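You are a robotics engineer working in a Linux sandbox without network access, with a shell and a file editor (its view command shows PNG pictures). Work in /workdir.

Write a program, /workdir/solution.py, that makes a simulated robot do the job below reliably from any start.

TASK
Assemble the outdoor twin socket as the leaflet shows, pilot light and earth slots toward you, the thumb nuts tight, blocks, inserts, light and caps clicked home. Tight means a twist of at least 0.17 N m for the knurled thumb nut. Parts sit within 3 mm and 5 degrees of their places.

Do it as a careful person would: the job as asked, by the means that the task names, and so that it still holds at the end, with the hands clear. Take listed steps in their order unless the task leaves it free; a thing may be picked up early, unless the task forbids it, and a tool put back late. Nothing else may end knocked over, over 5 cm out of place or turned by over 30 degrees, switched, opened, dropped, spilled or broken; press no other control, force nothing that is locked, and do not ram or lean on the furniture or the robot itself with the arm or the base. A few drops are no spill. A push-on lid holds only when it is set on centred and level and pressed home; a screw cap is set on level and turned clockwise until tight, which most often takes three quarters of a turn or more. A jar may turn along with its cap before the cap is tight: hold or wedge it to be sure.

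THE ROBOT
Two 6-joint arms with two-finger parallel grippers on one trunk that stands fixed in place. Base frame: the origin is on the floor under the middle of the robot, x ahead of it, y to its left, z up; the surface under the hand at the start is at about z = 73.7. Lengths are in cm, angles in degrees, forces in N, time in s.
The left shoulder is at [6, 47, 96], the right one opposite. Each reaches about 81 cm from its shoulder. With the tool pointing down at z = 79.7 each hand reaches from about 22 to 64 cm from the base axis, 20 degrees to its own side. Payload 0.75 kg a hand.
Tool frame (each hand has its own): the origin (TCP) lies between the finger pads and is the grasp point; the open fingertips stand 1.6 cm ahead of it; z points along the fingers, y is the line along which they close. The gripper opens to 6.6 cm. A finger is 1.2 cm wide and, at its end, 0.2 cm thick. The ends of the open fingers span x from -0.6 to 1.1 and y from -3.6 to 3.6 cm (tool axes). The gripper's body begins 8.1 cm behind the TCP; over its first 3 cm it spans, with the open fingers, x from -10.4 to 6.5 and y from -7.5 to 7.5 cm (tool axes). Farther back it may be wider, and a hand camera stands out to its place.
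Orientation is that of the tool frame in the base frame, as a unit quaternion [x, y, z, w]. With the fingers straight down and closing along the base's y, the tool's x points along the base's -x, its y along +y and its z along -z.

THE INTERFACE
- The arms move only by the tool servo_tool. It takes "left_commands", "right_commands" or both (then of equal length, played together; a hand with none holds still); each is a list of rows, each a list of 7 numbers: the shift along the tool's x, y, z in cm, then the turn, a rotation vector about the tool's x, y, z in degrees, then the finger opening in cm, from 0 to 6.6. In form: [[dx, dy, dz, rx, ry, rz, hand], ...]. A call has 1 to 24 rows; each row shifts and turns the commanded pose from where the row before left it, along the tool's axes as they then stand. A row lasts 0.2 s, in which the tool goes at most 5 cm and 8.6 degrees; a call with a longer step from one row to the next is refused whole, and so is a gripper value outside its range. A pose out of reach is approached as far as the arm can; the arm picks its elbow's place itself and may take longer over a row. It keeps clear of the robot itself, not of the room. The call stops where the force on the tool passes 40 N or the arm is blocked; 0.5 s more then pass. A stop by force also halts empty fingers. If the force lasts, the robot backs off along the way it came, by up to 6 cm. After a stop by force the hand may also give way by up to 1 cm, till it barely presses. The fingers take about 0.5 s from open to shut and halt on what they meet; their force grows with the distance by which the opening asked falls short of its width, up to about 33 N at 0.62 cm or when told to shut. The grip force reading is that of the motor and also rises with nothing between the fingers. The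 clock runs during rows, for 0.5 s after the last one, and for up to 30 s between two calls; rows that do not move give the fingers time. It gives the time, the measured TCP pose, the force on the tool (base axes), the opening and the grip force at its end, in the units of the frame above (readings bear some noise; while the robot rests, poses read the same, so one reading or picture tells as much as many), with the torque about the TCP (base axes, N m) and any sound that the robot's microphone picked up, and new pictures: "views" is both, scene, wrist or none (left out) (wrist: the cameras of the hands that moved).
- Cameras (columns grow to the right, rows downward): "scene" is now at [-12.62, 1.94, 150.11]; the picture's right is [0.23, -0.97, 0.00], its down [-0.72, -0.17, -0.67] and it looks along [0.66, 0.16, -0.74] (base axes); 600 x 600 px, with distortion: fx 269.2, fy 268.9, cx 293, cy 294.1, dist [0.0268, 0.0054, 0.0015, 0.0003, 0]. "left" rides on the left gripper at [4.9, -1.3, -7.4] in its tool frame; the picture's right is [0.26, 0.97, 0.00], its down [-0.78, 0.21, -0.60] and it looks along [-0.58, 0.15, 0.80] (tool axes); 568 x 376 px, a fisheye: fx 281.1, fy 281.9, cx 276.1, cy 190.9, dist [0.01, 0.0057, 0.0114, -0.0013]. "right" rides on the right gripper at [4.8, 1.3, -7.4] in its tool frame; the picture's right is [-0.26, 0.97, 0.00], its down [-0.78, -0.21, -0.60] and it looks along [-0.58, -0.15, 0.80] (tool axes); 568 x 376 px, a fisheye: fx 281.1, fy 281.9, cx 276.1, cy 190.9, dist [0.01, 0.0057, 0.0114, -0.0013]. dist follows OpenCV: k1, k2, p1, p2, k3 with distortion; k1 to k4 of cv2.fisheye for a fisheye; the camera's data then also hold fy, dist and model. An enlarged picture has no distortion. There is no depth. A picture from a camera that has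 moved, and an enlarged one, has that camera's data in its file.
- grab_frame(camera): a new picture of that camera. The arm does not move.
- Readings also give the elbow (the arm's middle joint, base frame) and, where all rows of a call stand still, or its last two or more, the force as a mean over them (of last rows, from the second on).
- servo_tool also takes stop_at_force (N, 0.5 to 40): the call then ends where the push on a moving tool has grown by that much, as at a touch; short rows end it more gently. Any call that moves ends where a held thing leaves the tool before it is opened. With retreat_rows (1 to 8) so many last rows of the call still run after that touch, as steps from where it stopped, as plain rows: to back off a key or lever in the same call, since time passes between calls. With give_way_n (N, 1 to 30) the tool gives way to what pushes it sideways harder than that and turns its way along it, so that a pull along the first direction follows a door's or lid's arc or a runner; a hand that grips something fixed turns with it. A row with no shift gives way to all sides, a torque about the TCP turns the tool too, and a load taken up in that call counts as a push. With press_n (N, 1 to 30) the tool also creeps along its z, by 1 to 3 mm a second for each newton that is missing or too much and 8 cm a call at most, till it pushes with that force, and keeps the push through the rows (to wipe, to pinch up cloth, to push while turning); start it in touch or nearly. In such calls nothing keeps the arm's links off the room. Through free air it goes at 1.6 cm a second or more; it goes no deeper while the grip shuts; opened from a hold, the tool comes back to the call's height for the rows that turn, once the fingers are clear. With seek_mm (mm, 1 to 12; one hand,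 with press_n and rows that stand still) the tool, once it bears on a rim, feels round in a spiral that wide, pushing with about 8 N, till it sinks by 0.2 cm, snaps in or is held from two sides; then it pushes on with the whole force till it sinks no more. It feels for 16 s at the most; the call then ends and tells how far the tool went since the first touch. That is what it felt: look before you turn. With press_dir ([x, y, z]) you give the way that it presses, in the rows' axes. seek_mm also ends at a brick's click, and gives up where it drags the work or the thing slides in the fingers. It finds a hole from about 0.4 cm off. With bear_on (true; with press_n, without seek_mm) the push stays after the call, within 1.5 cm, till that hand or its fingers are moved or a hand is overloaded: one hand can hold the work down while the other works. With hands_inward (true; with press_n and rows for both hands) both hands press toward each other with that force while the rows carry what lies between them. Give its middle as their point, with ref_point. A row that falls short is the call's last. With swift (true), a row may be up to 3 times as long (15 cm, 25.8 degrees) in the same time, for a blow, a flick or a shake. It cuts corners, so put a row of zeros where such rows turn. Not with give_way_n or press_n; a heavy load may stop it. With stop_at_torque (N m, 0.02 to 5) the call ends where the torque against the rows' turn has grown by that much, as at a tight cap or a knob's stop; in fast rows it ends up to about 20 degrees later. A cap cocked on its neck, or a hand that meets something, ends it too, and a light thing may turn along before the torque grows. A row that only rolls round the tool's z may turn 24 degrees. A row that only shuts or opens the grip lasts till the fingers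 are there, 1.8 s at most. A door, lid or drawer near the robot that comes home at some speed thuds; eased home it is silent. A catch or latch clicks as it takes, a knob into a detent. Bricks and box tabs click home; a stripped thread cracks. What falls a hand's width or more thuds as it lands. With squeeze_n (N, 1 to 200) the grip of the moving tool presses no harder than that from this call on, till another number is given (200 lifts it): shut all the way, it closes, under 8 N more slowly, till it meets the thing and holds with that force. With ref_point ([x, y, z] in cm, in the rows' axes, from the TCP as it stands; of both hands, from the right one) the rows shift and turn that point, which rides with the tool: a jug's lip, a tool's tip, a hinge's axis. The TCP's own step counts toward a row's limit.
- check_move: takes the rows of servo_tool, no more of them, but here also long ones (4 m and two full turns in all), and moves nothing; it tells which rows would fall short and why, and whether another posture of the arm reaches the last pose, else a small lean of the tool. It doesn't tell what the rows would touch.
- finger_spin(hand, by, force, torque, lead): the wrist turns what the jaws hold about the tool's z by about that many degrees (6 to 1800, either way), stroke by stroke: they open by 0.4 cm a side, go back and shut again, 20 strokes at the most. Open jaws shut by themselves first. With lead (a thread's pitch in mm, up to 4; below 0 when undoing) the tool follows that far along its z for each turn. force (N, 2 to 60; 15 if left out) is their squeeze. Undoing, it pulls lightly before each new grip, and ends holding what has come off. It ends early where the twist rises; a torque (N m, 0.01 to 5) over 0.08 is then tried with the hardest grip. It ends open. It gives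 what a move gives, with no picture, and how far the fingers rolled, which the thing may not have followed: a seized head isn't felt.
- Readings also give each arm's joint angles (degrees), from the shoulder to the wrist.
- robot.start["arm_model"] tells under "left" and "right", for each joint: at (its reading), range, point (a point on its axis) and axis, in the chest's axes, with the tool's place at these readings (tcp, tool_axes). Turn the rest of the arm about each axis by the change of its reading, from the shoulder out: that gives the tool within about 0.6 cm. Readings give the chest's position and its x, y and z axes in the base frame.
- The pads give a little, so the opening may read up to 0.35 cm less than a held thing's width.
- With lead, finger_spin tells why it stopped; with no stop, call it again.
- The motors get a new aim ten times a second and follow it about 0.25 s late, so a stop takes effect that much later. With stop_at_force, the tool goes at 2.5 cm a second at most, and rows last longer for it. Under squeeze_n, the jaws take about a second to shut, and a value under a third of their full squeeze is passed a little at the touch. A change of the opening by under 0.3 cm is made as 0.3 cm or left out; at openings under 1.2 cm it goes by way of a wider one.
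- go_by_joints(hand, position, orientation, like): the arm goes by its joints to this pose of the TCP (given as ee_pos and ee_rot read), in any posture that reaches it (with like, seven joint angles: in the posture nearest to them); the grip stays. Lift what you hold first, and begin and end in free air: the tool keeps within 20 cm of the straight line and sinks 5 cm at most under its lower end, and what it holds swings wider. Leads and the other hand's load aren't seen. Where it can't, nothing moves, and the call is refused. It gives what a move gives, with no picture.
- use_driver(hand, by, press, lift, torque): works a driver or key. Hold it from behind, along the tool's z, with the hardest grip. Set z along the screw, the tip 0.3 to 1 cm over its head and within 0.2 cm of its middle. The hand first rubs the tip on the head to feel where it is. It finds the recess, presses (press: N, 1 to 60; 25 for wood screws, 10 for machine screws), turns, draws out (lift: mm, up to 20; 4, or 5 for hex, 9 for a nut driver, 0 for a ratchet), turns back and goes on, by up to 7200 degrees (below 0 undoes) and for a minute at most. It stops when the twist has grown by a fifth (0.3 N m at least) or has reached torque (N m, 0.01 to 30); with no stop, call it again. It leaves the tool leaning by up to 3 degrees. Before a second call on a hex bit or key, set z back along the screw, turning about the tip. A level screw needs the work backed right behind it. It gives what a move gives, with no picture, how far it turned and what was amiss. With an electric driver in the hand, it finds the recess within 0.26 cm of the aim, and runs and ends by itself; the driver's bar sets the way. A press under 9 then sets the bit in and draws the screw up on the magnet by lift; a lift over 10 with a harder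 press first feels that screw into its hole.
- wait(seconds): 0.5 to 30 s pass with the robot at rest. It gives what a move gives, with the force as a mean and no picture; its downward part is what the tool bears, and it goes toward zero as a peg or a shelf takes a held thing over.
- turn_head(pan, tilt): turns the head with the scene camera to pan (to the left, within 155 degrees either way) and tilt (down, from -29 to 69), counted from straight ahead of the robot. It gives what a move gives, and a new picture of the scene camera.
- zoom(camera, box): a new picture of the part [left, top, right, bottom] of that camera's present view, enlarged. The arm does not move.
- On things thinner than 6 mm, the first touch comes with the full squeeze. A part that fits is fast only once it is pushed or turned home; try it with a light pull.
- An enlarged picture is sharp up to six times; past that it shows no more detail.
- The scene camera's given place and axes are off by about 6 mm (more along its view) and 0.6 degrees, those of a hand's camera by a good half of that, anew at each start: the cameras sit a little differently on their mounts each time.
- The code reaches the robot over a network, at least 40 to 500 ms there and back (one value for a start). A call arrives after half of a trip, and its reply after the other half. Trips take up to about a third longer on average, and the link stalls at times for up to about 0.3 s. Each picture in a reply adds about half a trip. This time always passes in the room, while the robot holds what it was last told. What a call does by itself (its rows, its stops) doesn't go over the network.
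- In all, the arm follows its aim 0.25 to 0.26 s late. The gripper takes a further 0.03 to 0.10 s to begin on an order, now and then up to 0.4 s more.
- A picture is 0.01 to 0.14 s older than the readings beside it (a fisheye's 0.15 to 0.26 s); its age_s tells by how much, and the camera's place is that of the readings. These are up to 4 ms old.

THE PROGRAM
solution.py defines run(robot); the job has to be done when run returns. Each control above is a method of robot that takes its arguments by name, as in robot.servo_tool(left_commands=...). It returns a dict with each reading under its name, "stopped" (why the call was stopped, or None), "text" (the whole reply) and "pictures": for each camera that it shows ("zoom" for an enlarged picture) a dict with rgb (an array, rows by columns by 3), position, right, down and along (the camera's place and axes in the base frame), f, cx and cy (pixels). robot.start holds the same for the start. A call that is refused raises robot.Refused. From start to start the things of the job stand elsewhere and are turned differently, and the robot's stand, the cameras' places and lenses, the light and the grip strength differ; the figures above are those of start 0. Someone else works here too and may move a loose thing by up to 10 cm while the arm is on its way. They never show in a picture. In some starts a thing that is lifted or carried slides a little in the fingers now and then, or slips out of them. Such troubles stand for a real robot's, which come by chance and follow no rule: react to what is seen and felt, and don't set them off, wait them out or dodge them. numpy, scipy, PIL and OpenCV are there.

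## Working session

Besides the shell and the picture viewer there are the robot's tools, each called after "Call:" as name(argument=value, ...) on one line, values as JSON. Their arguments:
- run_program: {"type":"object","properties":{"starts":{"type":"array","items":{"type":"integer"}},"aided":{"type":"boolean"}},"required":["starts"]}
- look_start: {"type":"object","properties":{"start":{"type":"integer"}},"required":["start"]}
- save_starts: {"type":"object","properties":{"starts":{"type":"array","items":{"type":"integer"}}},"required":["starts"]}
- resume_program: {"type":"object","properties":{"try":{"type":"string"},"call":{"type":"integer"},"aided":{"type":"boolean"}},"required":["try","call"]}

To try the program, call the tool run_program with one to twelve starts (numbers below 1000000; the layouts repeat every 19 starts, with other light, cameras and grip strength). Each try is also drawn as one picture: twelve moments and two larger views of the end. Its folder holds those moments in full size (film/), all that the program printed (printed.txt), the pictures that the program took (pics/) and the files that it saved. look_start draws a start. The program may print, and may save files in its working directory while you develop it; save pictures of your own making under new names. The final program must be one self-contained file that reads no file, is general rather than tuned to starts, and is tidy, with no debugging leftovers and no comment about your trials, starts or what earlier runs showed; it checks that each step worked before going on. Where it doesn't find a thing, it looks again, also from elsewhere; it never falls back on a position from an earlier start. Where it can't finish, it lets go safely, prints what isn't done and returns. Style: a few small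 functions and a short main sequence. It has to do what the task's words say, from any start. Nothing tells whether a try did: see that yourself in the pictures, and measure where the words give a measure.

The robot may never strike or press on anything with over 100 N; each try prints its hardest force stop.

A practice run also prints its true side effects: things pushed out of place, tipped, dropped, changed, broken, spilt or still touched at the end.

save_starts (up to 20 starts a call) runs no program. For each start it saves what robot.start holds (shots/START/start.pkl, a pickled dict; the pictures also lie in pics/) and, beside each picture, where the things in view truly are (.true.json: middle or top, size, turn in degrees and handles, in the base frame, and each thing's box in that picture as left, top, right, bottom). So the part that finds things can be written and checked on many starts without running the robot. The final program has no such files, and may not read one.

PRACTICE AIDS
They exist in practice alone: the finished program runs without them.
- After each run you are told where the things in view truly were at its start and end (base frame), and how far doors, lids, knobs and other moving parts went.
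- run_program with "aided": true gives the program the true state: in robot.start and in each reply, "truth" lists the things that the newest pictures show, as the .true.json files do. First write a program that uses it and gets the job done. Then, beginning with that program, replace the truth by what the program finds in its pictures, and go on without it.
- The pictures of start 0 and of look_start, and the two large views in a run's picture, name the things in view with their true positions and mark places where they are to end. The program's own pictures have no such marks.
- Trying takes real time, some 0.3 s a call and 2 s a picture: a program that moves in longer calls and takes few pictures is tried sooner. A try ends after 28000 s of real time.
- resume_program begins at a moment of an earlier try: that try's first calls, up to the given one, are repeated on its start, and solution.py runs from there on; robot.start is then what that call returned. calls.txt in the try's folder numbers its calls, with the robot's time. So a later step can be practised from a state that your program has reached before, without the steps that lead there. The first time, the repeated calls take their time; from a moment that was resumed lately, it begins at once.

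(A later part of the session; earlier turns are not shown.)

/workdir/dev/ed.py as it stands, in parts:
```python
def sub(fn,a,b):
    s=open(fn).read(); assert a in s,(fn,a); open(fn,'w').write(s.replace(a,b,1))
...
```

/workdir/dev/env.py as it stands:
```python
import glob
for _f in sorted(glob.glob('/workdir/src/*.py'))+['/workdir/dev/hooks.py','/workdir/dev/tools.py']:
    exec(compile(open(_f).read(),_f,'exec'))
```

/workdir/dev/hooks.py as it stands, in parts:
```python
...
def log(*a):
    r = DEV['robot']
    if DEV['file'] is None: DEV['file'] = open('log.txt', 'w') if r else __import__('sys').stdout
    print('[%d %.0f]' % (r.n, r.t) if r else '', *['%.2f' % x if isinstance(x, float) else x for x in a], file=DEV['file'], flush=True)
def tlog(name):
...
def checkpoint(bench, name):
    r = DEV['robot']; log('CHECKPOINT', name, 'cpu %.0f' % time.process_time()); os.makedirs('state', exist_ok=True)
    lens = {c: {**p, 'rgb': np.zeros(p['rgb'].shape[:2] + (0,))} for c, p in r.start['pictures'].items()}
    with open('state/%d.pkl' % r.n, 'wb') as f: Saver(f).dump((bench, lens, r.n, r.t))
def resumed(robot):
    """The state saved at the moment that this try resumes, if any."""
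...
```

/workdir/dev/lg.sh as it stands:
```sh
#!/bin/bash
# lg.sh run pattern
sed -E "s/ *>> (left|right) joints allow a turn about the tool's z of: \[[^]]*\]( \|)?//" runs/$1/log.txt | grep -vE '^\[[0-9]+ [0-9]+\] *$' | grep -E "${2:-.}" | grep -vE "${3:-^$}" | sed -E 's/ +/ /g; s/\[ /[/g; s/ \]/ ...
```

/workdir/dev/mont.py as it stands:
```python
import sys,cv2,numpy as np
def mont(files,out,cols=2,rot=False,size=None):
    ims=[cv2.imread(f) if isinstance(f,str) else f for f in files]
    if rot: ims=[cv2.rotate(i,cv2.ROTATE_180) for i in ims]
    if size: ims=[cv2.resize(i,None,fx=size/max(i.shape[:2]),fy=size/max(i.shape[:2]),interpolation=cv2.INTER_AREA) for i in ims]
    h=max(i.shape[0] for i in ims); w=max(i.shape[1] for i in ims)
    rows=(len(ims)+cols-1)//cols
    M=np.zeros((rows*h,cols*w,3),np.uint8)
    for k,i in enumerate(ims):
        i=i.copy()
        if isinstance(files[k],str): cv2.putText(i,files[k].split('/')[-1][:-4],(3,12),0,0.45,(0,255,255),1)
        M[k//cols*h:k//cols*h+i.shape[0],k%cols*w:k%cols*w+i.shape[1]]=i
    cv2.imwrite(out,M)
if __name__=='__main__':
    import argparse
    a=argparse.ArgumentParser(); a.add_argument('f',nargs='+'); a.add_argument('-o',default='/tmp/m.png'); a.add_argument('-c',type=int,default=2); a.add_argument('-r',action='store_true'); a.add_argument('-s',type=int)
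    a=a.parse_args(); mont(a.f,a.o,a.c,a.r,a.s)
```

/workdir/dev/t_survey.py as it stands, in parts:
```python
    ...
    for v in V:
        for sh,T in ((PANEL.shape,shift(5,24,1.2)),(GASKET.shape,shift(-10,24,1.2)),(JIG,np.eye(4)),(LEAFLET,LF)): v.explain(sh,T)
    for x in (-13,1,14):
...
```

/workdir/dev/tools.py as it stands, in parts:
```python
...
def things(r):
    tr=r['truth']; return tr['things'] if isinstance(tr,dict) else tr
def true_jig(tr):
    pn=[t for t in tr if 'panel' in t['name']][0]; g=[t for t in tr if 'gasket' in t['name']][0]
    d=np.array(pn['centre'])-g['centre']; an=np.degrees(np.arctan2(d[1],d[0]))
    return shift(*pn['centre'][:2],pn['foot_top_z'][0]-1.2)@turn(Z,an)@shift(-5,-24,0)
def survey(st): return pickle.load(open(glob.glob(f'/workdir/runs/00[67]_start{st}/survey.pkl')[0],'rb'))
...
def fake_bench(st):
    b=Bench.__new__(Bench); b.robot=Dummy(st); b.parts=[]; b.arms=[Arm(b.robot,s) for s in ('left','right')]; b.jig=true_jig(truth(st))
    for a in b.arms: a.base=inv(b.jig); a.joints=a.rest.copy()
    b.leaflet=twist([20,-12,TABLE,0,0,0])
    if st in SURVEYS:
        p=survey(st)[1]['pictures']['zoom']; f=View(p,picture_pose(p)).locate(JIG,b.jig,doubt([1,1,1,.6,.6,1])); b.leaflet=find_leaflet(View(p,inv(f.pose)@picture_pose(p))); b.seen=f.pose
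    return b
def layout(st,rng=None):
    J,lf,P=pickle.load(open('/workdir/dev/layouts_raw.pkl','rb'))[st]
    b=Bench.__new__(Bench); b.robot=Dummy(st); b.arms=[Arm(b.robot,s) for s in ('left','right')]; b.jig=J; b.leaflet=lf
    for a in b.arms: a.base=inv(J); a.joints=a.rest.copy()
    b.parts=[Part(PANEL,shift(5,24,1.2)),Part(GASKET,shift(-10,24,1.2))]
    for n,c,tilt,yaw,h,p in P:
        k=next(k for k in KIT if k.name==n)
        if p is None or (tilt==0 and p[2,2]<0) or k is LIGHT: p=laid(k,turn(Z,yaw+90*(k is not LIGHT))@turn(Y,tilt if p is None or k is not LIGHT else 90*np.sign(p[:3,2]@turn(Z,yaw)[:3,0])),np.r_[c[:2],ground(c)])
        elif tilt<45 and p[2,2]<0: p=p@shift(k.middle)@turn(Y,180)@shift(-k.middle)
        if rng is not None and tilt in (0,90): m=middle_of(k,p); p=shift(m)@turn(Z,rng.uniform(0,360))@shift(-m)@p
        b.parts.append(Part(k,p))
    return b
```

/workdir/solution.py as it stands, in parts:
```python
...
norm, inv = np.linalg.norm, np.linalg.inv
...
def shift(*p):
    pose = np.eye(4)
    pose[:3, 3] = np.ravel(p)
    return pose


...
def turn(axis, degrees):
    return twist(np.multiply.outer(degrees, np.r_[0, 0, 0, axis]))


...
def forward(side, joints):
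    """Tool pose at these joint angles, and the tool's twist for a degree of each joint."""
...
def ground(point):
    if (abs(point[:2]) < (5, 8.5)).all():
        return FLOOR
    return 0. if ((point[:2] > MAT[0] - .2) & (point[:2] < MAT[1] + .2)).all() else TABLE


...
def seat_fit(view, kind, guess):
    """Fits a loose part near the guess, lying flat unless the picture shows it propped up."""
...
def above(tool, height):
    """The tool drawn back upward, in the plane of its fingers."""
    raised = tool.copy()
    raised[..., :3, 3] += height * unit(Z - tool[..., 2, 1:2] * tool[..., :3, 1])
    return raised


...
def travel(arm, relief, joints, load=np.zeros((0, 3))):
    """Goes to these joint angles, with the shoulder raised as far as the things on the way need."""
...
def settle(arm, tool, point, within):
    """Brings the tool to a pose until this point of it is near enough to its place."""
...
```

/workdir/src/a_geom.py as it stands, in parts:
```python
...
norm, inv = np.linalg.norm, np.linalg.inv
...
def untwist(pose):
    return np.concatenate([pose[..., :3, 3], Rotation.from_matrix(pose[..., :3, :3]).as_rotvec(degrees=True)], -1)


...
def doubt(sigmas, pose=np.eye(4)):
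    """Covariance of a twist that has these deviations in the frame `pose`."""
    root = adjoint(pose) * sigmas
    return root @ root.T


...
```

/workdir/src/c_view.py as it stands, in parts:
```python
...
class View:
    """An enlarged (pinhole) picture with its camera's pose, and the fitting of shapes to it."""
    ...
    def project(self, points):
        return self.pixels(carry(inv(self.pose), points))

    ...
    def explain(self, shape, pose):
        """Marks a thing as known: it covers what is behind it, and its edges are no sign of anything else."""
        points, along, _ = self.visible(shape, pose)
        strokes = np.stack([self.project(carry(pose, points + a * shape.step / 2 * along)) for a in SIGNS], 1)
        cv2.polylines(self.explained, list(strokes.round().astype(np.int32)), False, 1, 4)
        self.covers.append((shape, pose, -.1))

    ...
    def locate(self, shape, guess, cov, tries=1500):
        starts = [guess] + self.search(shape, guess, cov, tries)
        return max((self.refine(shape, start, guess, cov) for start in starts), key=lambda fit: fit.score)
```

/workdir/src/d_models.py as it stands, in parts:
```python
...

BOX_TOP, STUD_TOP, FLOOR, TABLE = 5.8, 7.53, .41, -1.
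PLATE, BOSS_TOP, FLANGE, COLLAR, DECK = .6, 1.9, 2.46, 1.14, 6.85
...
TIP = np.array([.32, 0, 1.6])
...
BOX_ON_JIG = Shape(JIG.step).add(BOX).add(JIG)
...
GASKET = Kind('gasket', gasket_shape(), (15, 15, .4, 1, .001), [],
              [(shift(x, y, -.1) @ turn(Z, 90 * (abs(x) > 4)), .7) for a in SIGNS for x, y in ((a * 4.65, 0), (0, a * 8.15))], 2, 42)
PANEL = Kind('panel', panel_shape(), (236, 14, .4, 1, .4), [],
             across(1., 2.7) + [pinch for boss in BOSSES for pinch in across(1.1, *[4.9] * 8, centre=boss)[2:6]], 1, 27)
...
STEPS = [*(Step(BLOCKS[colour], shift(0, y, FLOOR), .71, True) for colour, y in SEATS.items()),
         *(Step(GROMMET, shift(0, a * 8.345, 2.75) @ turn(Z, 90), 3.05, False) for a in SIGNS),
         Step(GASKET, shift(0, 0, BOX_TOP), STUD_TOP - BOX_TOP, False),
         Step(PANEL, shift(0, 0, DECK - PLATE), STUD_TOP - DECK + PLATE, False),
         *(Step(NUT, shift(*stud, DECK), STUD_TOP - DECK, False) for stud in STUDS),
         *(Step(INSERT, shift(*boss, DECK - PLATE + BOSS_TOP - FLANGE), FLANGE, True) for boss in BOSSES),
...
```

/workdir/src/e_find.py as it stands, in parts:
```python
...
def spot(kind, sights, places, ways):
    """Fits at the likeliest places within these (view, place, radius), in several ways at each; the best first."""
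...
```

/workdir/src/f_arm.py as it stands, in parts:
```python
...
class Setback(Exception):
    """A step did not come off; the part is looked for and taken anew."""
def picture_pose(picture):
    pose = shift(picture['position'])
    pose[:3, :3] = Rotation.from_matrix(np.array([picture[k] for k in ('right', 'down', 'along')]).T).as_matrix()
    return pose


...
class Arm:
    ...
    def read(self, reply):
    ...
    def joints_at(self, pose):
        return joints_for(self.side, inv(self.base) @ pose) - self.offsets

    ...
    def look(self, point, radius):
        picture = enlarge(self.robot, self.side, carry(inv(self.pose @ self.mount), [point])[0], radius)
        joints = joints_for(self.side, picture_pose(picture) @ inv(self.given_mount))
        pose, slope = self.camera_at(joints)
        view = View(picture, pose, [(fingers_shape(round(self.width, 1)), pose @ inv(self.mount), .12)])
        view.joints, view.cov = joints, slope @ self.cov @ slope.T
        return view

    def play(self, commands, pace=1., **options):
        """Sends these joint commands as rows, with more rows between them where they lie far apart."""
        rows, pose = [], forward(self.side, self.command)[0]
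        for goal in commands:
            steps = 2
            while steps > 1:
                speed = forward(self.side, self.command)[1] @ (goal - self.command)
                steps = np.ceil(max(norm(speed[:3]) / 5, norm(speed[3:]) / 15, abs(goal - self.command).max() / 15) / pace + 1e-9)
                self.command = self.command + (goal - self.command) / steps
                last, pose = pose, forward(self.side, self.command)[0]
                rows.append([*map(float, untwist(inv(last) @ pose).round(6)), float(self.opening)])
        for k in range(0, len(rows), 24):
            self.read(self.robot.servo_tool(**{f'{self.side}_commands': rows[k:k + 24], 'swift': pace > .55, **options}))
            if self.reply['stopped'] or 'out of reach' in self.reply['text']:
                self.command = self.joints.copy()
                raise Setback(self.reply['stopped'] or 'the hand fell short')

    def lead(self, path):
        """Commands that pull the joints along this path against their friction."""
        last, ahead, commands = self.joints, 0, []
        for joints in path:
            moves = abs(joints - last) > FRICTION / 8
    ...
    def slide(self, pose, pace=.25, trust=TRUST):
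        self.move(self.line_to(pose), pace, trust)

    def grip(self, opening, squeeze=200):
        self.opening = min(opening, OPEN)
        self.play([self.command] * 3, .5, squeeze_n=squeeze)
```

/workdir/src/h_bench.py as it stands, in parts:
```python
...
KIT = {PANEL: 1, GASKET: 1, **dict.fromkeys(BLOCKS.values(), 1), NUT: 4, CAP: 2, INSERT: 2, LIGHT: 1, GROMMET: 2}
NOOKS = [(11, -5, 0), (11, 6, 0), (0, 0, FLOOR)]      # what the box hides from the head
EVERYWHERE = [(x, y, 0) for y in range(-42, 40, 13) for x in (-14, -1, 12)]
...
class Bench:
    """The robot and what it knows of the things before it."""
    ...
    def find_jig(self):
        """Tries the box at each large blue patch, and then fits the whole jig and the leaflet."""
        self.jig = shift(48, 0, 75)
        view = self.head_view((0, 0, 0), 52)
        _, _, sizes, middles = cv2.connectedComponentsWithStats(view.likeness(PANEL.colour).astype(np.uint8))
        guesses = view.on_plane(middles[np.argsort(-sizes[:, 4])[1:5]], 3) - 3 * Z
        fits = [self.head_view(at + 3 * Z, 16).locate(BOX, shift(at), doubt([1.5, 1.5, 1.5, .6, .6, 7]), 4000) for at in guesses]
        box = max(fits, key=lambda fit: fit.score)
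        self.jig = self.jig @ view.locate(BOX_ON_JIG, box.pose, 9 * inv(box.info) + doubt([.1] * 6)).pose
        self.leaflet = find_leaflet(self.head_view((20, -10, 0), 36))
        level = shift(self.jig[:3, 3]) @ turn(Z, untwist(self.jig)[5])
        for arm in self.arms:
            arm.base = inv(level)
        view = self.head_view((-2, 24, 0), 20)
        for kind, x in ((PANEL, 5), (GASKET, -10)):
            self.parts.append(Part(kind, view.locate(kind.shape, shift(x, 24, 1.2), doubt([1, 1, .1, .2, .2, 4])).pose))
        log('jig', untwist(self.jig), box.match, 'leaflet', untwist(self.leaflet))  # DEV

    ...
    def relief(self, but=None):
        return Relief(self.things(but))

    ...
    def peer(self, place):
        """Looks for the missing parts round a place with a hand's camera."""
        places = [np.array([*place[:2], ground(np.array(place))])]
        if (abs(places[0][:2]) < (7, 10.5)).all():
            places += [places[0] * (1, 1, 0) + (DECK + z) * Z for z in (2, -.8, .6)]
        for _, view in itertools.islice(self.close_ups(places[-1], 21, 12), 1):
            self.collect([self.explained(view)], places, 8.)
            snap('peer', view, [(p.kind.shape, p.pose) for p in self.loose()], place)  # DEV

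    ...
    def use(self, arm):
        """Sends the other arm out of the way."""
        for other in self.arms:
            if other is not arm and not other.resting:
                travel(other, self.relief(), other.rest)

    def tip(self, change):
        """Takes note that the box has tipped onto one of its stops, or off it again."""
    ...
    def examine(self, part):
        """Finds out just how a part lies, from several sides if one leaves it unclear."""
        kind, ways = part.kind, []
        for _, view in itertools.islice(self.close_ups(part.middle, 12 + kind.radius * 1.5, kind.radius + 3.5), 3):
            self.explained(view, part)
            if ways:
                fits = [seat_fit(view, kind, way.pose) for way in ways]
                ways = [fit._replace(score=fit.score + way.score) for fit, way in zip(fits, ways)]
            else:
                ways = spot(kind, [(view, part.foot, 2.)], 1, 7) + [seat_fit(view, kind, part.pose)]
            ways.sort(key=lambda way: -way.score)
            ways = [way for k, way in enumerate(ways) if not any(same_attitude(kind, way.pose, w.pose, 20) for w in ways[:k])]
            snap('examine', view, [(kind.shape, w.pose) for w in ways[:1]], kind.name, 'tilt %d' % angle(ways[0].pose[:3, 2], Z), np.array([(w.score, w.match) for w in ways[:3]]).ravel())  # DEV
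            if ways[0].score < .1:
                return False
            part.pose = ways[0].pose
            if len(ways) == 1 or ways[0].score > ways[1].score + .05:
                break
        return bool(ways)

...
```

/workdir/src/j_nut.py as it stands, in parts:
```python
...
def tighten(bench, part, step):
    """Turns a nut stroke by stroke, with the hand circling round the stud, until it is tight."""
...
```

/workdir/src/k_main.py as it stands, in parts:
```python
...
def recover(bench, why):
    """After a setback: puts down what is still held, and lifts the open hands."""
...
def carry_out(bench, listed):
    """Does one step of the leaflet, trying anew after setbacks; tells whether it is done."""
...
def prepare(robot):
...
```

```bash
cd /workdir && sed -i 's/locate(JIG,/locate(BOX_ON_JIG,/; s/(JIG,np.eye(4))/(BOX_ON_JIG,np.eye(4))/' dev/t_survey.py dev/tools.py && (python dev/t_survey.py 0 2 4 8 > /tmp/a.txt 2>&1 & python dev/t_survey.py 1 3 12 13 > /tmp/b.txt 2>&1; wait); cat /tmp/a.txt /tmp/b.txt | cut -c1-170
cat > /tmp/t3.py <<'E'
exec(open('/workdir/dev/env.py').read())
for st in (0,3,8):
    S=survey(st); J=true_jig(things(S[0])); p=S[1]['pictures']['zoom']; f=View(p,picture_pose(p)).locate(BOX_ON_JIG,J,doubt([1,1,1,.6,.6,1]))
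    V=[View(s['pictures']['zoom'],inv(f.pose)@picture_pose(s['pictures']['zoom'])) for s in S[2:5]]
    for v in V: v.explain(BOX_ON_JIG,np.eye(4))
    for k in (PANEL,GASKET):
      for z in (0,1.2):
        sights=[(min(V,key=lambda v:abs(v.project([c])[0]-300).max()),c,7.5) for c in np.array([(x,y,z) for x in (-14,0,14) for y in (1,15,29)],float)]
        print(st,k.name,z,['%.2f %s'%(g.score,untwist(g.pose).round()) for g in spot(k,sights,3,3)[:2]])
E
python /tmp/t3.py
```

```text
start 0 [22. -7. -8.]
   light 1 0.38/0.71 e0.1 t0 | 0.23/0.61 e1.3 t-45
   nut 4 0.50/0.90 e0.1 t0 | 0.47/0.88 e0.2 t0 | 0.40/0.83 e0.1 t0 | 0.08/0.42 FALSE(-5,-28) | -0.00/0.00 FALSE(22,-14)
   17s
start 2 [ 20. -12.   8.]
   light 1 0.44/0.77 e0.2 t0 | 0.37/0.80 e1.4 t-55
   grommet 2 0.38/0.73 e0.3 t0 | 0.31/0.63 e0.1 t0 | 0.21/0.56 FALSE(18,9)
   18s
start 4 [ 19.2 -13.    1. ]
   nut 4 0.53/0.94 e0.3 t0 | 0.47/0.90 e0.2 t0 | 0.46/0.90 e0.3 t0 | 0.44/0.89 e0.3 t0 | 0.32/0.61 e1.7 t179
   insert 2 0.54/0.93 e0.1 t0 | 0.50/0.88 e0.4 t0 | 0.29/0.76 FALSE(-11,16)
   grommet 2 0.34/0.65 e0.3 t89 | -0.00/0.00 FALSE(21,-19) | -0.00/0.00 FALSE(21,-4)
   16s
start 8 [20. -8. -3.]
   light 1 0.19/0.69 e0.2 t0 | -0.00/0.00 FALSE(21,-20)
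   insert 2 0.52/0.88 e0.1 t0 | 0.51/0.88 e0.1 t0 | 0.22/0.55 FALSE(-10,17)
   grommet 2 0.47/0.88 e0.2 t0 | 0.45/0.83 e0.1 t0 | 0.43/0.72 FALSE(22,16)
   17s
start 1 [ 18.4 -16.   -1. ]
   light 1 0.45/0.79 e0.0 t0 | 0.28/0.68 e1.4 t-59
   insert 2 0.53/0.92 e0.1 t0 | 0.41/0.93 e0.0 t0 | 0.21/0.73 FALSE(-9,16)
   grommet 2 0.46/0.85 e0.0 t0 | 0.34/0.69 e0.1 t179 | 0.07/0.50 FALSE(21,4)
   17s
start 3 [ 20. -12. -10.]
   grommet 2 0.43/0.80 e0.1 t0 | 0.13/0.51 FALSE(-9,17) | 0.09/0.44 FALSE(-5,8)
   18s
start 12 [ 22. -13.   6.]
   insert 2 0.48/0.85 e0.4 t0 | 0.41/0.89 e0.2 t0 | 0.23/0.78 FALSE(-11,16)
   grommet 2 0.39/0.67 FALSE(21,15) | 0.32/0.72 e0.8 t85 | 0.32/0.63 e0.4 t89
   18s
start 13 [ 20.8 -13.    6. ]
   light 1 0.35/0.77 e0.1 t0 | 0.22/0.63 e1.5 t-68
   nut 4 0.49/0.88 e0.1 t0 | 0.49/0.88 e0.2 t0 | 0.44/0.88 e0.1 t0 | 0.42/0.91 e0.1 t0 | 0.21/0.63 FALSE(0,9)
   grommet 2 0.42/0.78 e0.1 t0 | 0.38/0.65 FALSE(22,16) | 0.13/0.48 FALSE(20,7)
   17s
0 panel 0 ['0.45 [ 6. 25.  0.  1. -1.  1.]', '0.42 [   6.   25.    0.    2.    1. -179.]']
0 panel 1.2 ['0.56 [ 5. 24.  1.  0. -0.  0.]', '0.52 [   5.   24.    1.    0.    0. -180.]']
0 gasket 0 ['0.43 [-9. 25.  0.  1. -1.  0.]', '0.13 [-7. 25.  0. 10.  1. 94.]']
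0 gasket 1.2 ['0.50 [-10.  24.   1.   0.  -0.   0.]', '0.15 [-1.  0.  1. -0.  1.  0.]']
3 panel 0 ['0.45 [ 6. 25.  0.  1. -1.  1.]', '0.42 [   6.   25.    0.    2.    1. -179.]']
3 panel 1.2 ['0.54 [ 5. 24.  1.  0. -0.  0.]', '0.51 [   5.   24.    1.    1.    0. -180.]']
3 gasket 0 ['0.43 [-9. 25.  0.  1. -1.  1.]', '0.10 [ 3. 21.  0. -0. -0. 90.]']
3 gasket 1.2 ['0.55 [-10.  24.   1.   0.  -0.   0.]', '0.18 [-1. 26.  1. -0.  0. -0.]']
8 panel 0 ['0.42 [ 6. 24.  0.  0. -1.  0.]', '0.39 [   6.   24.    0.    2.    1. -180.]']
8 panel 1.2 ['0.53 [ 5. 24.  1.  0. -0.  0.]', '0.50 [   5.   24.    1.    0.    0. -180.]']
8 gasket 0 ['0.39 [-9. 24.  0.  1. -1.  0.]', '0.18 [ 2. 20. -1. 38. 35. 89.]']
8 gasket 1.2 ['0.53 [-10.  24.   1.   0.  -0.   0.]', '0.10 [-16.  10.   1.   0.   0.  -0.]']
```

```bash
cd /workdir && python - <<'E'
exec(open('dev/ed.py').read())
sub('src/h_bench.py',"""        places = [np.array([*place[:2], ground(np.array(place))])]
        if (abs(places[0][:2]) < (7, 10.5)).all():
            places += [places[0] * (1, 1, 0) + (DECK + z) * Z for z in (2, -.8, .6)]
""","""        x, y, _ = place
        levels = [DECK + 2, DECK - .8, DECK + .6] * bool(abs(x) < 7 and abs(y) < 10.5) + [RAILS] * bool(abs(y - 24) < 9)
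        places = np.array([(x, y, z) for z in [ground(np.array(place)), *levels]])
""")
sub('src/h_bench.py',"shift(x, 24, 1.2)","shift(x, 24, RAILS)")
sub('src/d_models.py',"BOX_TOP, STUD_TOP, FLOOR, TABLE = 5.8, 7.53, .41, -1.","BOX_TOP, STUD_TOP, FLOOR, RAILS, TABLE = 5.8, 7.53, .41, 1.2, -1.")
sub('src/h_bench.py',"""                ways = spot(kind, [(view, part.foot, 2.)], 1, 7) + [seat_fit(view, kind, part.pose)]
""","""                known = seat_fit(view, kind, part.pose)
                ways = [known._replace(score=known.score + .02), *spot(kind, [(view, part.foot, 2.)], 1, 7)]
""")
sub('src/h_bench.py',"NOOKS = [(11, -5, 0), (11, 6, 0), (0, 0, FLOOR)]","NOOKS = [(11, -5, 0), (11, 6, 0)]")
sub('src/f_arm.py',"""            self.read(self.robot.servo_tool(**{f'{self.side}_commands': rows[k:k + 24], 'swift': pace > .55, **options}))
            if self.reply['stopped'] or 'out of reach' in self.reply['text']:
                self.command = self.joints.copy()
                raise Setback(self.reply['stopped'] or 'the hand fell short')
""","""            try:
                self.read(self.robot.servo_tool(**{f'{self.side}_commands': rows[k:k + 24], 'swift': pace > .55, **options}))
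                trouble = self.reply['stopped'] or 'out of reach' * ('out of reach' in self.reply['text'])
            except self.robot.Refused as refusal:
                trouble = f'refused: {refusal}'
            if trouble:
                self.command = self.joints.copy()
                raise Setback(trouble)
""")
E
cat > dev/e13.py <<'E'
def experiment(bench, arm, part, step, tools):
    G = step.goal; about = lambda a, T: G @ turn(Z, a) @ inv(G) @ T
    def tr(*a): arm.look(part.middle, 8); log('   X', *a, tlog('nut'), arm.torque, '%.2f' % (arm.torque @ forward(arm.side, arm.joints)[0][:3, 2]), arm.width, arm.reply[arm.side + '_grip_force'])
    def regrip(T, sq=200):
        arm.play([arm.joints], .3); arm.grip(4.); travel(arm, bench.relief(), arm.joints_at(above(T, 1.5))); settle(arm, T, TIP, (.2, .2, .15)); arm.grip(0, sq)
    def go(deg, per): arm.play(arm.lead(arm.joints_at(about(np.linspace(0, -deg, int(abs(deg) / per) + 1)[1:], arm.pose))), 1.7 if per > 7 else .55)
    tr('stopped')
    if bench.step == 7:
        regrip(tools[len(tools) // 2 + 1]); go(-60, 6); tr('undone')
        for k in range(18): go(4, 2); tr('ramp')
    if bench.step < 11:
        regrip(tools[0]); go(30, 3); tr('slow'); go(45, 15); tr('fast')
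        if bench.step % 2: regrip(above(tools[0], -.2)); go(30, 3); tr('deep slow'); go(48, 24); tr('deep faster')
    arm.play([arm.joints], .3); arm.grip(4.); arm.slide(above(arm.pose, 3))
def run(robot):
    robot, bench = resumed(robot)
    try:
        if bench is None: bench = prepare(robot); bench.step = 0
        while bench.step < len(STEPS):
            checkpoint(bench, '%d %s' % (bench.step, STEPS[bench.step].kind.name))
            if bench.step == 11:
                for s in STEPS[7:9]:
                    p = min(bench.parts, key=lambda p: norm(p.pose - s.goal)); p.fitted = False
                    try: log('SECOND ROUND', tlog('nut')); tighten(bench, p, s)
                    except Setback as why: recover(bench, why)
                    p.fitted = True
            ok = carry_out(bench, STEPS[bench.step]); log('STEP', bench.step, ok)
            if not ok: break
            bench.step += 1
        bench.use(None)
    except Exception: log(traceback.format_exc())
E
cat src/*.py dev/hooks.py dev/e13.py > solution.py; python -c "
exec(open('solution.py').read())"; python dev/t_plan.py 0 13
```

```text
Traceback (most recent call last):
  File "/workdir/dev/t_plan.py", line 19, in <module>
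    clear_the_back(b)
    ~~~~~~~~~~~~~~^^^
  File "/workdir/src/k_main.py", line 59, in clear_the_back
    now = take_cost(bench, part)
  File "/workdir/src/k_main.py", line 26, in take_cost
    relief = Relief(bench.things(part) + [(step.kind.shape, step.goal) for step in steps_done])
                    ~~~~~~~~~~~~^^^^^^
  File "/workdir/src/h_bench.py", line 58, in things
    return [*((p.kind.shape, p.pose) for p in self.parts if p is not but), (BOX, self.box),
                                                                                 ^^^^^^^^
AttributeError: 'Bench' object has no attribute 'box'
```

```bash
cd /workdir && sed -i 's/b.jig=J; b.leaflet=lf/b.jig=J; b.leaflet=lf; b.box=np.eye(4); b.refuted=[]; b.hold=None/' dev/tools.py && python dev/t_plan.py 0 13
```

```text
13 25 25s clear:l(take 8 t32)rr(take 12 t44) bl:rl re:rrr(put 7 t42) gr:r(take 6 t54)l gr:rl gr:r ga:l pa:l nu:l nu:r nu:rl nu:r in:l in:r li:r(take 9 t49) ca:r ca:r
```

Call:
run_program(starts=[19,40,42,46,51,54], aided=true)

```text
start 19: the program ran to its end; ended at 856 s after 523 calls; force stops 0; side effects: none; picture: runs/021_start19/film.png
truly, at the start (base frame, cm): orange gasket middle [34.6, 40.2, 76.8], turned -87.0 degrees; blue socket panel middle [49.6, 40.9, 77.6], turned -87.0 degrees; grey cable grommet middle [38.6, 28.5, 76.9], turned -88.0 degrees; grey cable grommet middle [62.0, 12.0, 74.9], turned -5.0 degrees; red terminal block middle [34.0, -9.8, 76.2], turned 95.0 degrees; blue terminal block middle [28.6, -3.2, 76.2], turned -28.0 degrees; green terminal block middle [33.0, -0.9, 76.6], turned -87.0 degrees; knurled thumb nut middle [38.9, -19.4, 76.0], turned -117.0 degrees; knurled thumb nut middle [39.0, -10.0, 76.0],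 turned 167.0 degrees; knurled thumb nut middle [47.1, -14.2, 76.0], turned -87.0 degrees; cream socket insert middle [56.3, 4.2, 77.1], turned -77.0 degrees; grey weather cap middle [47.7, -23.2, 75.6], turned -100.0 degrees; cream socket insert middle [49.4, 3.6, 77.1], turned -73.0 degrees; grey weather cap middle [34.7, 5.9, 76.6], turned 34.0 degrees; red pilot light middle [40.9, -15.1, 76.2], turned -123.0 degrees; blue socket housing middle [45.7, 16.7, 79.2], turned -87.0 degrees
truly, at the end (base frame, cm): orange gasket middle [45.6, 16.7, 81.4], turned -87.0 degrees; blue socket panel middle [45.6, 16.7, 82.7], turned -87.0 degrees; grey cable grommet middle [45.3, 25.0, 79.6], turned 93.0 degrees; grey cable grommet middle [46.1, 8.4, 79.6], turned -87.0 degrees; red terminal block middle [45.5, 21.1, 77.0], turned 93.0 degrees; blue terminal block middle [45.7, 16.7, 77.0], turned 92.0 degrees; green terminal block middle [45.9, 12.3, 77.0], turned 93.0 degrees; knurled thumb nut middle [38.9, -19.4, 76.0], turned -117.0 degrees; knurled thumb nut middle [56.6, 8.4, 76.0], turned -73.0 degrees; knurled thumb nut middle [41.2, 26.1, 76.0], turned -18.0 degrees; knurled thumb nut middle [47.1, -14.2, 76.0], turned -87.0 degrees; cream socket insert middle [56.2, 4.2, 77.1], turned -77.0 degrees; grey weather cap middle [47.7, -23.2, 75.6], turned -100.0 degrees; cream socket insert middle [49.4, 3.6, 77.1], turned -73.0 degrees; grey weather cap middle [34.6, 5.9, 76.6], turned 34.0 degrees; red pilot light middle [41.3, -15.5, 76.2], turned -60.0 degrees

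start 40: the program ran to its end; ended at 2613 s after 1197 calls; force stops 0; side effects: none; picture: runs/021_start40/film.png
truly, at the start (base frame, cm): orange gasket middle [43.8, 25.8, 77.0], turned -97.0 degrees; blue socket panel middle [58.7, 24.0, 77.8], turned -97.0 degrees; grey cable grommet middle [34.3, -36.4, 76.2], turned 180.0 degrees; grey cable grommet middle [58.4, -39.9, 76.1], turned 29.0 degrees; red terminal block middle [31.6, -15.3, 76.4], turned 106.0 degrees; blue terminal block middle [35.1, -20.3, 76.4], turned 119.0 degrees; green terminal block middle [35.3, -14.5, 76.8], turned -97.0 degrees; knurled thumb nut middle [35.6, -1.8, 76.2], turned -8.0 degrees; knurled thumb nut middle [55.9, 12.9, 76.2], turned -61.0 degrees; knurled thumb nut middle [47.1, -22.4, 76.2], turned -84.0 degrees; knurled thumb nut middle [39.4, -31.6, 76.2], turned -160.0 degrees; cream socket insert middle [59.4, -12.3, 77.3], turned -80.0 degrees; grey weather cap middle [45.5, -39.0, 75.8], turned -114.0 degrees; cream socket insert middle [38.2, -37.5, 76.3], turned 84.0 degrees; grey weather cap middle [42.9, -15.7, 76.8], turned -110.0 degrees; red pilot light middle [46.6, -30.4, 76.4], turned 172.0 degrees
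truly, at the end (base frame, cm): orange gasket middle [51.1, 0.8, 81.6], turned 83.0 degrees; blue socket panel middle [51.1, 0.7, 82.9], turned -97.0 degrees; grey cable grommet middle [52.1, 9.0, 79.8], turned 83.0 degrees; grey cable grommet middle [50.0, -7.5, 79.8], turned -97.0 degrees; red terminal block middle [51.6, 5.1, 77.2], turned 82.0 degrees; blue terminal block middle [51.1, 0.8, 77.2], turned 83.0 degrees; green terminal block middle [50.5, -3.6, 77.2], turned -97.0 degrees; knurled thumb nut middle [56.1, 7.8, 83.3], turned 22.0 degrees; knurled thumb nut middle [47.9, 8.8, 83.3], turned 42.0 degrees; knurled thumb nut middle [54.2, -7.3, 83.3], turned -161.0 degrees; knurled thumb nut middle [46.0, -6.3, 83.3], turned -93.0 degrees; cream socket insert middle [50.7, -2.2, 83.2], turned -97.0 degrees; grey weather cap middle [51.5, 3.7, 83.9], turned 112.0 degrees; cream socket insert middle [51.5, 3.7, 83.2], turned -97.0 degrees; grey weather cap middle [50.7, -2.2, 83.9], turned -169.0 degrees; red pilot light middle [47.5, 1.2, 82.8], turned 123.0 degrees

start 42: the program ran to its end; ended at 1216 s after 725 calls; force stops 0; side effects: none; picture: runs/021_start42/film.png
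truly, at the start (base frame, cm): orange gasket middle [36.3, 29.0, 75.5], turned -85.0 degrees; blue socket panel middle [51.3, 30.3, 76.3], turned -85.0 degrees; grey cable grommet middle [57.3, 2.9, 75.6], turned 141.0 degrees; grey cable grommet middle [44.7, -5.9, 75.6], turned 6.0 degrees; red terminal block middle [37.0, -28.8, 74.9], turned -128.0 degrees; blue terminal block middle [32.9, -22.8, 74.9], turned -149.0 degrees; green terminal block middle [32.6, -13.8, 74.9], turned 122.0 degrees; knurled thumb nut middle [62.1, -12.6, 74.7], turned -8.0 degrees; knurled thumb nut middle [62.9, -4.6, 74.7], turned -141.0 degrees; knurled thumb nut middle [45.0, -26.9, 74.7], turned -26.0 degrees; knurled thumb nut middle [49.8, -28.5, 74.7], turned 161.0 degrees; cream socket insert middle [61.0, 16.6, 75.8], turned -80.0 degrees; grey weather cap middle [63.1, -19.5, 75.3], turned 135.0 degrees; cream socket insert middle [52.3, -35.2, 74.8], turned 141.0 degrees; grey weather cap middle [32.9, -2.7, 75.3], turned 173.0 degrees; red pilot light middle [46.4, -17.4, 74.9], turned -36.0 degrees
truly, at the end (base frame, cm): orange gasket middle [49.2, 6.1, 80.7], turned -85.0 degrees; blue socket panel middle [49.3, 6.0, 81.9], turned -85.0 degrees; grey cable grommet middle [48.2, 14.4, 78.9], turned 95.0 degrees; grey cable grommet middle [49.7, -2.2, 78.9], turned -85.0 degrees; red terminal block middle [48.2, 10.4, 76.3], turned 95.0 degrees; blue terminal block middle [48.6, 6.0, 76.3], turned 95.0 degrees; green terminal block middle [49.0, 1.6, 76.3], turned -85.0 degrees; knurled thumb nut middle [44.6, 13.3, 82.8], turned 130.0 degrees; knurled thumb nut middle [63.0, -4.7, 74.7], turned -141.0 degrees; knurled thumb nut middle [54.2, -1.1, 82.2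], turned 163.0 degrees; knurled thumb nut middle [49.8, -28.5, 74.7], turned 161.0 degrees; cream socket insert middle [61.0, 16.6, 75.8], turned -80.0 degrees; grey weather cap middle [63.1, -19.5, 75.3], turned 135.0 degrees; cream socket insert middle [52.3, -35.2, 74.8], turned 141.0 degrees; grey weather cap middle [33.0, -2.7, 75.3], turned 173.0 degrees; red pilot light middle [46.0, -17.7, 74.9], turned -127.0 degrees

start 46: the program ran to its end; ended at 1231 s after 762 calls; force stops 0; side effects: none; picture: runs/021_start46/film.png
truly, at the start (base frame, cm): orange gasket middle [37.1, 27.8, 77.2], turned -87.0 degrees; blue socket panel middle [52.1, 28.7, 77.9], turned -87.0 degrees; grey cable grommet middle [50.8, -14.3, 77.3], turned 51.0 degrees; grey cable grommet middle [35.1, -35.0, 76.3], turned -71.0 degrees; red terminal block middle [34.0, -22.7, 76.5], turned 153.0 degrees; blue terminal block middle [33.1, -15.4, 76.5], turned -83.0 degrees; green terminal block middle [31.9, -27.9, 76.5], turned 169.0 degrees; knurled thumb nut middle [37.7, 15.9, 76.4], turned 131.0 degrees; knurled thumb nut middle [58.8, 11.7, 76.4], turned 41.0 degrees; knurled thumb nut middle [50.0, -21.6, 76.4], turned -87.0 degrees; knurled thumb nut middle [50.2, -29.4, 76.4], turned -108.0 degrees; cream socket insert middle [57.4, -8.2, 77.4], turned 25.0 degrees; grey weather cap middle [63.0, -26.2, 77.0], turned 25.0 degrees; cream socket insert middle [39.4, -7.7, 77.4], turned 44.0 degrees; grey weather cap middle [59.6, 0.9, 77.0], turned 22.0 degrees; red pilot light middle [43.9, -30.0, 76.5], turned -15.0 degrees
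truly, at the end (base frame, cm): orange gasket middle [48.4, 4.4, 81.8], turned 94.0 degrees; blue socket panel middle [48.4, 4.4, 83.0], turned -86.0 degrees; grey cable grommet middle [48.9, -3.9, 80.0], turned 94.0 degrees; red terminal block middle [48.2, 8.8, 77.3], turned -86.0 degrees; blue terminal block middle [48.5, 4.4, 77.3], turned 94.0 degrees; green terminal block middle [48.7, 0.0, 77.3], turned 94.0 degrees; knurled thumb nut middle [31.2, 18.9, 76.8], turned -7.0 degrees; knurled thumb nut middle [43.9, 11.8, 83.5], turned -134.0 degrees; knurled thumb nut middle [65.3, 2.9, 75.4], turned -128.0 degrees; knurled thumb nut middle [50.2, -29.4, 76.4], turned -108.0 degrees; cream socket insert middle [57.4, -8.2, 77.4], turned 25.0 degrees; grey weather cap middle [63.0, -26.2, 77.0], turned 25.0 degrees; cream socket insert middle [39.4, -7.7, 77.4], turned 44.0 degrees; grey weather cap middle [35.3, 7.8, 77.0], turned 109.0 degrees; red pilot light middle [43.8, -29.5, 76.5], turned 75.0 degrees

start 51: the program ran to its end; ended at 2927 s after 1402 calls; force stops 2, the hardest at 40 N; side effects: none; picture: runs/021_start51/film.png
truly, at the start (base frame, cm): orange gasket middle [38.0, 24.6, 76.8], turned -86.0 degrees; blue socket panel middle [52.9, 25.6, 77.5], turned -86.0 degrees; grey cable grommet middle [49.4, -14.8, 76.9], turned 155.0 degrees; grey cable grommet middle [43.7, -12.9, 76.9], turned 111.0 degrees; red terminal block middle [35.4, -23.5, 76.1], turned -63.0 degrees; blue terminal block middle [37.6, -33.3, 76.1], turned 117.0 degrees; green terminal block middle [37.1, -19.2, 76.1], turned -108.0 degrees; knurled thumb nut middle [52.8, -41.3, 75.0], turned 121.0 degrees; knurled thumb nut middle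 [60.5, 5.1, 76.0], turned -80.0 degrees; knurled thumb nut middle [46.9, -33.6, 76.0], turned 123.0 degrees; knurled thumb nut middle [51.7, -27.9, 76.0], turned -89.0 degrees; cream socket insert middle [62.6, -1.1, 77.0], turned -40.0 degrees; grey weather cap middle [62.8, -28.1, 76.6], turned -86.0 degrees; cream socket insert middle [62.8, -15.3, 77.0], turned -101.0 degrees; grey weather cap middle [37.8, -4.4, 76.6], turned 48.0 degrees; red pilot light middle [44.2, -25.7, 76.1], turned 172.0 degrees
truly, at the end (base frame, cm): orange gasket middle [51.9, -0.8, 81.4], turned 93.0 degrees; blue socket panel middle [51.9, -0.8, 82.6], turned -87.0 degrees; grey cable grommet middle [52.3, -9.1, 79.6], turned -87.0 degrees; grey cable grommet middle [51.5, 7.5, 79.6], turned 93.0 degrees; red terminal block middle [51.7, 3.6, 77.0], turned 93.0 degrees; blue terminal block middle [51.9, -0.8, 77.0], turned 93.0 degrees; green terminal block middle [52.1, -5.2, 77.0], turned -87.0 degrees; knurled thumb nut middle [39.6, -13.5, 76.0], turned -176.0 degrees; knurled thumb nut middle [62.8, 2.8, 76.0], turned -80.0 degrees; knurled thumb nut middle [56.4, -8.2, 83.1], turned 28.0 degrees; knurled thumb nut middle [47.4, 6.6, 83.1], turned -135.0 degrees; cream socket insert middle [38.7, 2.4, 77.2], turned 24.0 degrees; grey weather cap middle [64.8, -30.3, 76.6], turned -86.0 degrees; cream socket insert middle [64.9, -17.6, 77.0], turned -101.0 degrees; grey weather cap middle [39.9, -6.1, 76.6], turned 46.0 degrees; red pilot light middle [46.8, -26.4, 76.2], turned 82.0 degrees

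start 54: the program ran to its end; ended at 482 s after 266 calls; force stops 0; side effects: none; picture: runs/021_start54/film.png
truly, at the start (base frame, cm): orange gasket middle [37.9, 27.3, 76.7], turned -88.0 degrees; blue socket panel middle [52.9, 27.8, 77.4], turned -88.0 degrees; grey cable grommet middle [43.9, -18.1, 76.8], turned -76.0 degrees; grey cable grommet middle [34.8, -4.0, 76.8], turned 47.0 degrees; red terminal block middle [32.0, -13.0, 76.0], turned -91.0 degrees; blue terminal block middle [35.6, -29.4, 76.0], turned 129.0 degrees; green terminal block middle [32.1, -18.4, 76.0], turned 110.0 degrees; knurled thumb nut middle [47.5, -9.5, 75.9], turned -56.0 degrees; knurled thumb nut middle [61.4, -20.4, 75.9], turned 122.0 degrees; knurled thumb nut middle [40.9, -26.8, 75.9], turned 106.0 degrees; knurled thumb nut middle [48.0, -28.5, 75.9], turned -65.0 degrees; cream socket insert middle [58.8, 5.8, 76.9], turned -85.0 degrees; grey weather cap middle [59.1, -3.7, 76.5], turned 6.0 degrees; cream socket insert middle [40.0, -36.2, 75.9], turned 134.0 degrees; grey weather cap middle [36.7, 11.0, 76.5], turned -15.0 degrees; red pilot light middle [45.6, -22.5, 76.0], turned -86.0 degrees
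truly, at the end (base frame, cm): orange gasket middle [37.9, 27.3, 76.7], turned -88.0 degrees; blue socket panel middle [52.9, 27.8, 77.4], turned -88.0 degrees; grey cable grommet middle [43.9, -18.1, 76.8], turned -76.0 degrees; grey cable grommet middle [34.8, -4.1, 76.8], turned 47.0 degrees; red terminal block middle [35.7, -24.0, 76.4], turned 152.0 degrees; blue terminal block middle [48.6, 3.6, 76.8], turned -88.0 degrees; green terminal block middle [32.0, -18.5, 76.0], turned 110.0 degrees; knurled thumb nut middle [47.5, -9.5, 75.9], turned -56.0 degrees; knurled thumb nut middle [61.3, -20.4, 75.9], turned 122.0 degrees; knurled thumb nut middle [40.9, -26.9, 75.9], turned 106.0 degrees; knurled thumb nut middle [48.0, -28.5, 75.9], turned -65.0 degrees; cream socket insert middle [37.8, 2.1, 76.9], turned -164.0 degrees; grey weather cap middle [60.2, -0.7, 76.5], turned 29.0 degrees; cream socket insert middle [40.0, -36.2, 75.9], turned 134.0 degrees; grey weather cap middle [36.6, 10.9, 76.5], turned -15.0 degrees; red pilot light middle [45.1, -22.6, 76.0], turned -176.0 degrees
```

```bash
cd /workdir; for s in 19 40 42 46 51 54; do echo "== $s"; dev/lg.sh 021_start$s 'SETBACK|STEP|Error|SHOVED|thud|crack|SLID' | sed -E 's/; the commanded.*//; s/stopped in row//' | cut -c1-90 | awk '/STEP.*True/{printf "%s ", $2 $4; next}{print}'; echo; done
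```

```text
== 19
236]0 331]1 372]2 417]3 538]4 574]5 606]6 [387 619] SETBACK it is not where it was
[392 627] SETBACK it is not where it was
[398 635] SETBACK it is not where it was
[404 644] SETBACK it is not where it was
[425 673] SETBACK it is not where it was
[471 779] SETBACK it is not on its stud
[485 800] SETBACK it is not where it was
[520 847] SETBACK it is not where it was
[522 851] STEP 7 False

== 40
257]0 377]1 [196 438] SETBACK it has turned in the fingers
[221 489] SETBACK the hand does not get there
[242 534] SETBACK it has turned in the fingers
[270 593] #070_held 0.93 [-0.04 0.08 0.45 -0.68 7.96 -1.04] w 1.51 SLID
[272 598] SETBACK it has turned in the fingers
[298 650] SETBACK the hand does not get there
716]2 [353 770] SETBACK the hand does not get there
896]3 961]4 1018]5 1063]6 1338]7 1652]8 2021]9 2231]10 2343]11 2401]12 2495]13 2547]14 2602]15 
== 42
232]0 [126 249] SETBACK it is not where it was
328]1 [210 378] #060_held 0.81 [-0.07 -0.02 -0.07 0.99 -0.94 1.02] w 2.52 SLID
446]2 [262 468] SETBACK it is not in the fingers
516]3 575]4 620]5 653]6 [380 667] SETBACK it is not where it was
[384 673] SETBACK it is not where it was
[388 678] SETBACK it is not where it was
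[411 719] SETBACK it is not where it was
982]7 [608 1034] SETBACK  11 (right hand): the held thing left the tool
[614 1040] SHOVED 0.45 0.67 [-0.09 0.16 0.72 1.95 6.2 0.84]
[614 1040] SETBACK the box has tipped
[625 1055] SHOVED 0.53 0.63 [0.01 -0.14 -0.04 -1.73 0.58 -0.73]
[659 1113] SHOVED 0.20 0.60 [0.11 -0.26 -0.57 -0.86 -6.56 0.35]
[659 1113] SETBACK the box has tipped
[674 1140] SETBACK  11 (right hand): the held thing left the tool
[687 1160] SETBACK  11 (right hand): the held thing left the tool
[700 1179] SETBACK  10 (right hand): the held thing left the tool
[714 1199] SETBACK  12 (right hand): the held thing left the tool
[721 1206] SHOVED 0.34 0.76 [0.05 0.15 0.76 1.21 6.75 -0.13]
[721 1206] SETBACK the box has tipped
[723 1210] STEP 8 False

== 46
[101 188] #031_held 0.70 [-0.09 0.02 -0. -9.74 -0.75 10.06] w 5.88 SLID
325]0 442]1 534]2 621]3 664]4 [404 688] SETBACK  5 (left hand): the held thing left the tool
726]5 759]6 [476 792] SETBACK it is not in its seat
[485 803] SETBACK it is not where it was
[504 823] SETBACK it is not where it was
[520 862] #140_held 0.58 [0.05 0.04 -0.11 -3.21 0.9 0.67] w 2.08 SLID
1058]7 [684 1113] SETBACK  11 (right hand): the held thing left the tool
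[698 1134] SETBACK  11 (right hand): the held thing left the tool
[705 1141] SHOVED 0.46 0.71 [0.08 0.04 0.61 0.33 6.26 0.29]
[705 1141] SETBACK the box has tipped
[721 1170] SHOVED 0.39 0.75 [-0.06 -0.1 -0.76 -0.36 -5.94 0.46]
[721 1170] SETBACK the box has tipped
[743 1192] SETBACK it is not where it was
[747 1205] SETBACK it is not where it was
[752 1212] SETBACK it is not where it was
[757 1219] SETBACK it is not where it was
[759 1223] STEP 8 False

== 51
[84 184] SETBACK it is not where it was
[89 196] SETBACK it is not where it was
[94 208] SETBACK it is not where it was
[120 266] SETBACK it is not where it was
[136 302] #035_held 0.84 [0. 0.05 0.01 9.45 -0.02 10.38] w 4.48 SLID
[138 309] SETBACK  14 (left hand): the held thing left the tool
[194 417] #047_held 0.49 [0.43 -0.11 -0.73 0.3 64.53 -0.93] w 2.50 SLID
[195 421] SETBACK out of reach
[200 431] #049_held 0.89 [0.08 0.07 0.25 1.69 -50.09 0.32] w 2.53 SLID
[261 568] SETBACK it has slipped
[306 658] SETBACK it has turned in the fingers
[312 673] #071_held 0.88 [0.58 0. 0.71 -0.27 -19.72 0.08] w 2.50 SLID
[365 785] #081_held 0.40 [-1.59 -0.09 0.52 0.88 23.5 -0.3] w 2.50 SLID
[373 796] #083_held 0.37 [-0.56 0.24 -0.55 -2.35 54.63 -3.28] w 2.50 SLID
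[374 803] SETBACK  23 (left hand): the force on the tool passed its limit at 40 N (the rea
[392 847] SETBACK it is not where it was
[439 937] #096_held 0.35 [-1.45 -0.09 0.37 -0.2 22.78 -0.18] w 2.50 SLID
[447 949] #098_held 0.41 [-0.58 0.22 -0.71 -1.08 67.24 -2.16] w 2.50 SLID
[448 955] SETBACK out of reach
[483 1032] SHOVED 0.40 0.79 [0.67 -0.04 0.68 0.09 -7.63 -0.99]
[483 1032] SETBACK the box has tipped
1108]0 1227]1 1327]2 1428]3 1562]4 1622]5 1662]6 [843 1744] >> heard: thud |  13 (left hand): the held thing left the tool
[843 1744] SETBACK  13 (left hand): the held thing left the tool
[856 1769] SETBACK it is not where it was
[870 1796] SETBACK it is not where it was
[919 1916] SHOVED 0.41 0.70 [-0.08 -0.2 -0.34 -2.06 6.11 0.81]
[919 1916] SETBACK the box has tipped
2090]7 [1044 2113] SETBACK it is not where it was
[1063 2155] SHOVED 0.24 0.76 [2.03 -2.36 0.3 0.14 0.01 -1.65]
2476]8 [1245 2534] SETBACK it is not where it was
[1260 2577] SETBACK it is not where it was
[1279 2629] SETBACK it is not in the fingers
[1297 2677] SETBACK it is not where it was
[1330 2748] SETBACK it is not where it was
[1344 2790] SETBACK it is not where it was
[1357 2830] SETBACK it is not where it was
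[1395 2910] SETBACK it is not in the fingers
[1400 2918] STEP 9 False

== 54
[64 135] SETBACK it is not where it was
[99 205] SETBACK it is not in the fingers
323]0 [219 403] SETBACK out of reach
[234 425] SETBACK no grasp takes it to its place
[239 433] SETBACK no grasp takes it to its place
[243 440] SETBACK no grasp takes it to its place
[247 446] SETBACK no grasp takes it to its place
[252 454] SETBACK no grasp takes it to its place
[257 462] SETBACK no grasp takes it to its place
[262 470] SETBACK no grasp takes it to its place
[264 475] STEP 1 False
```

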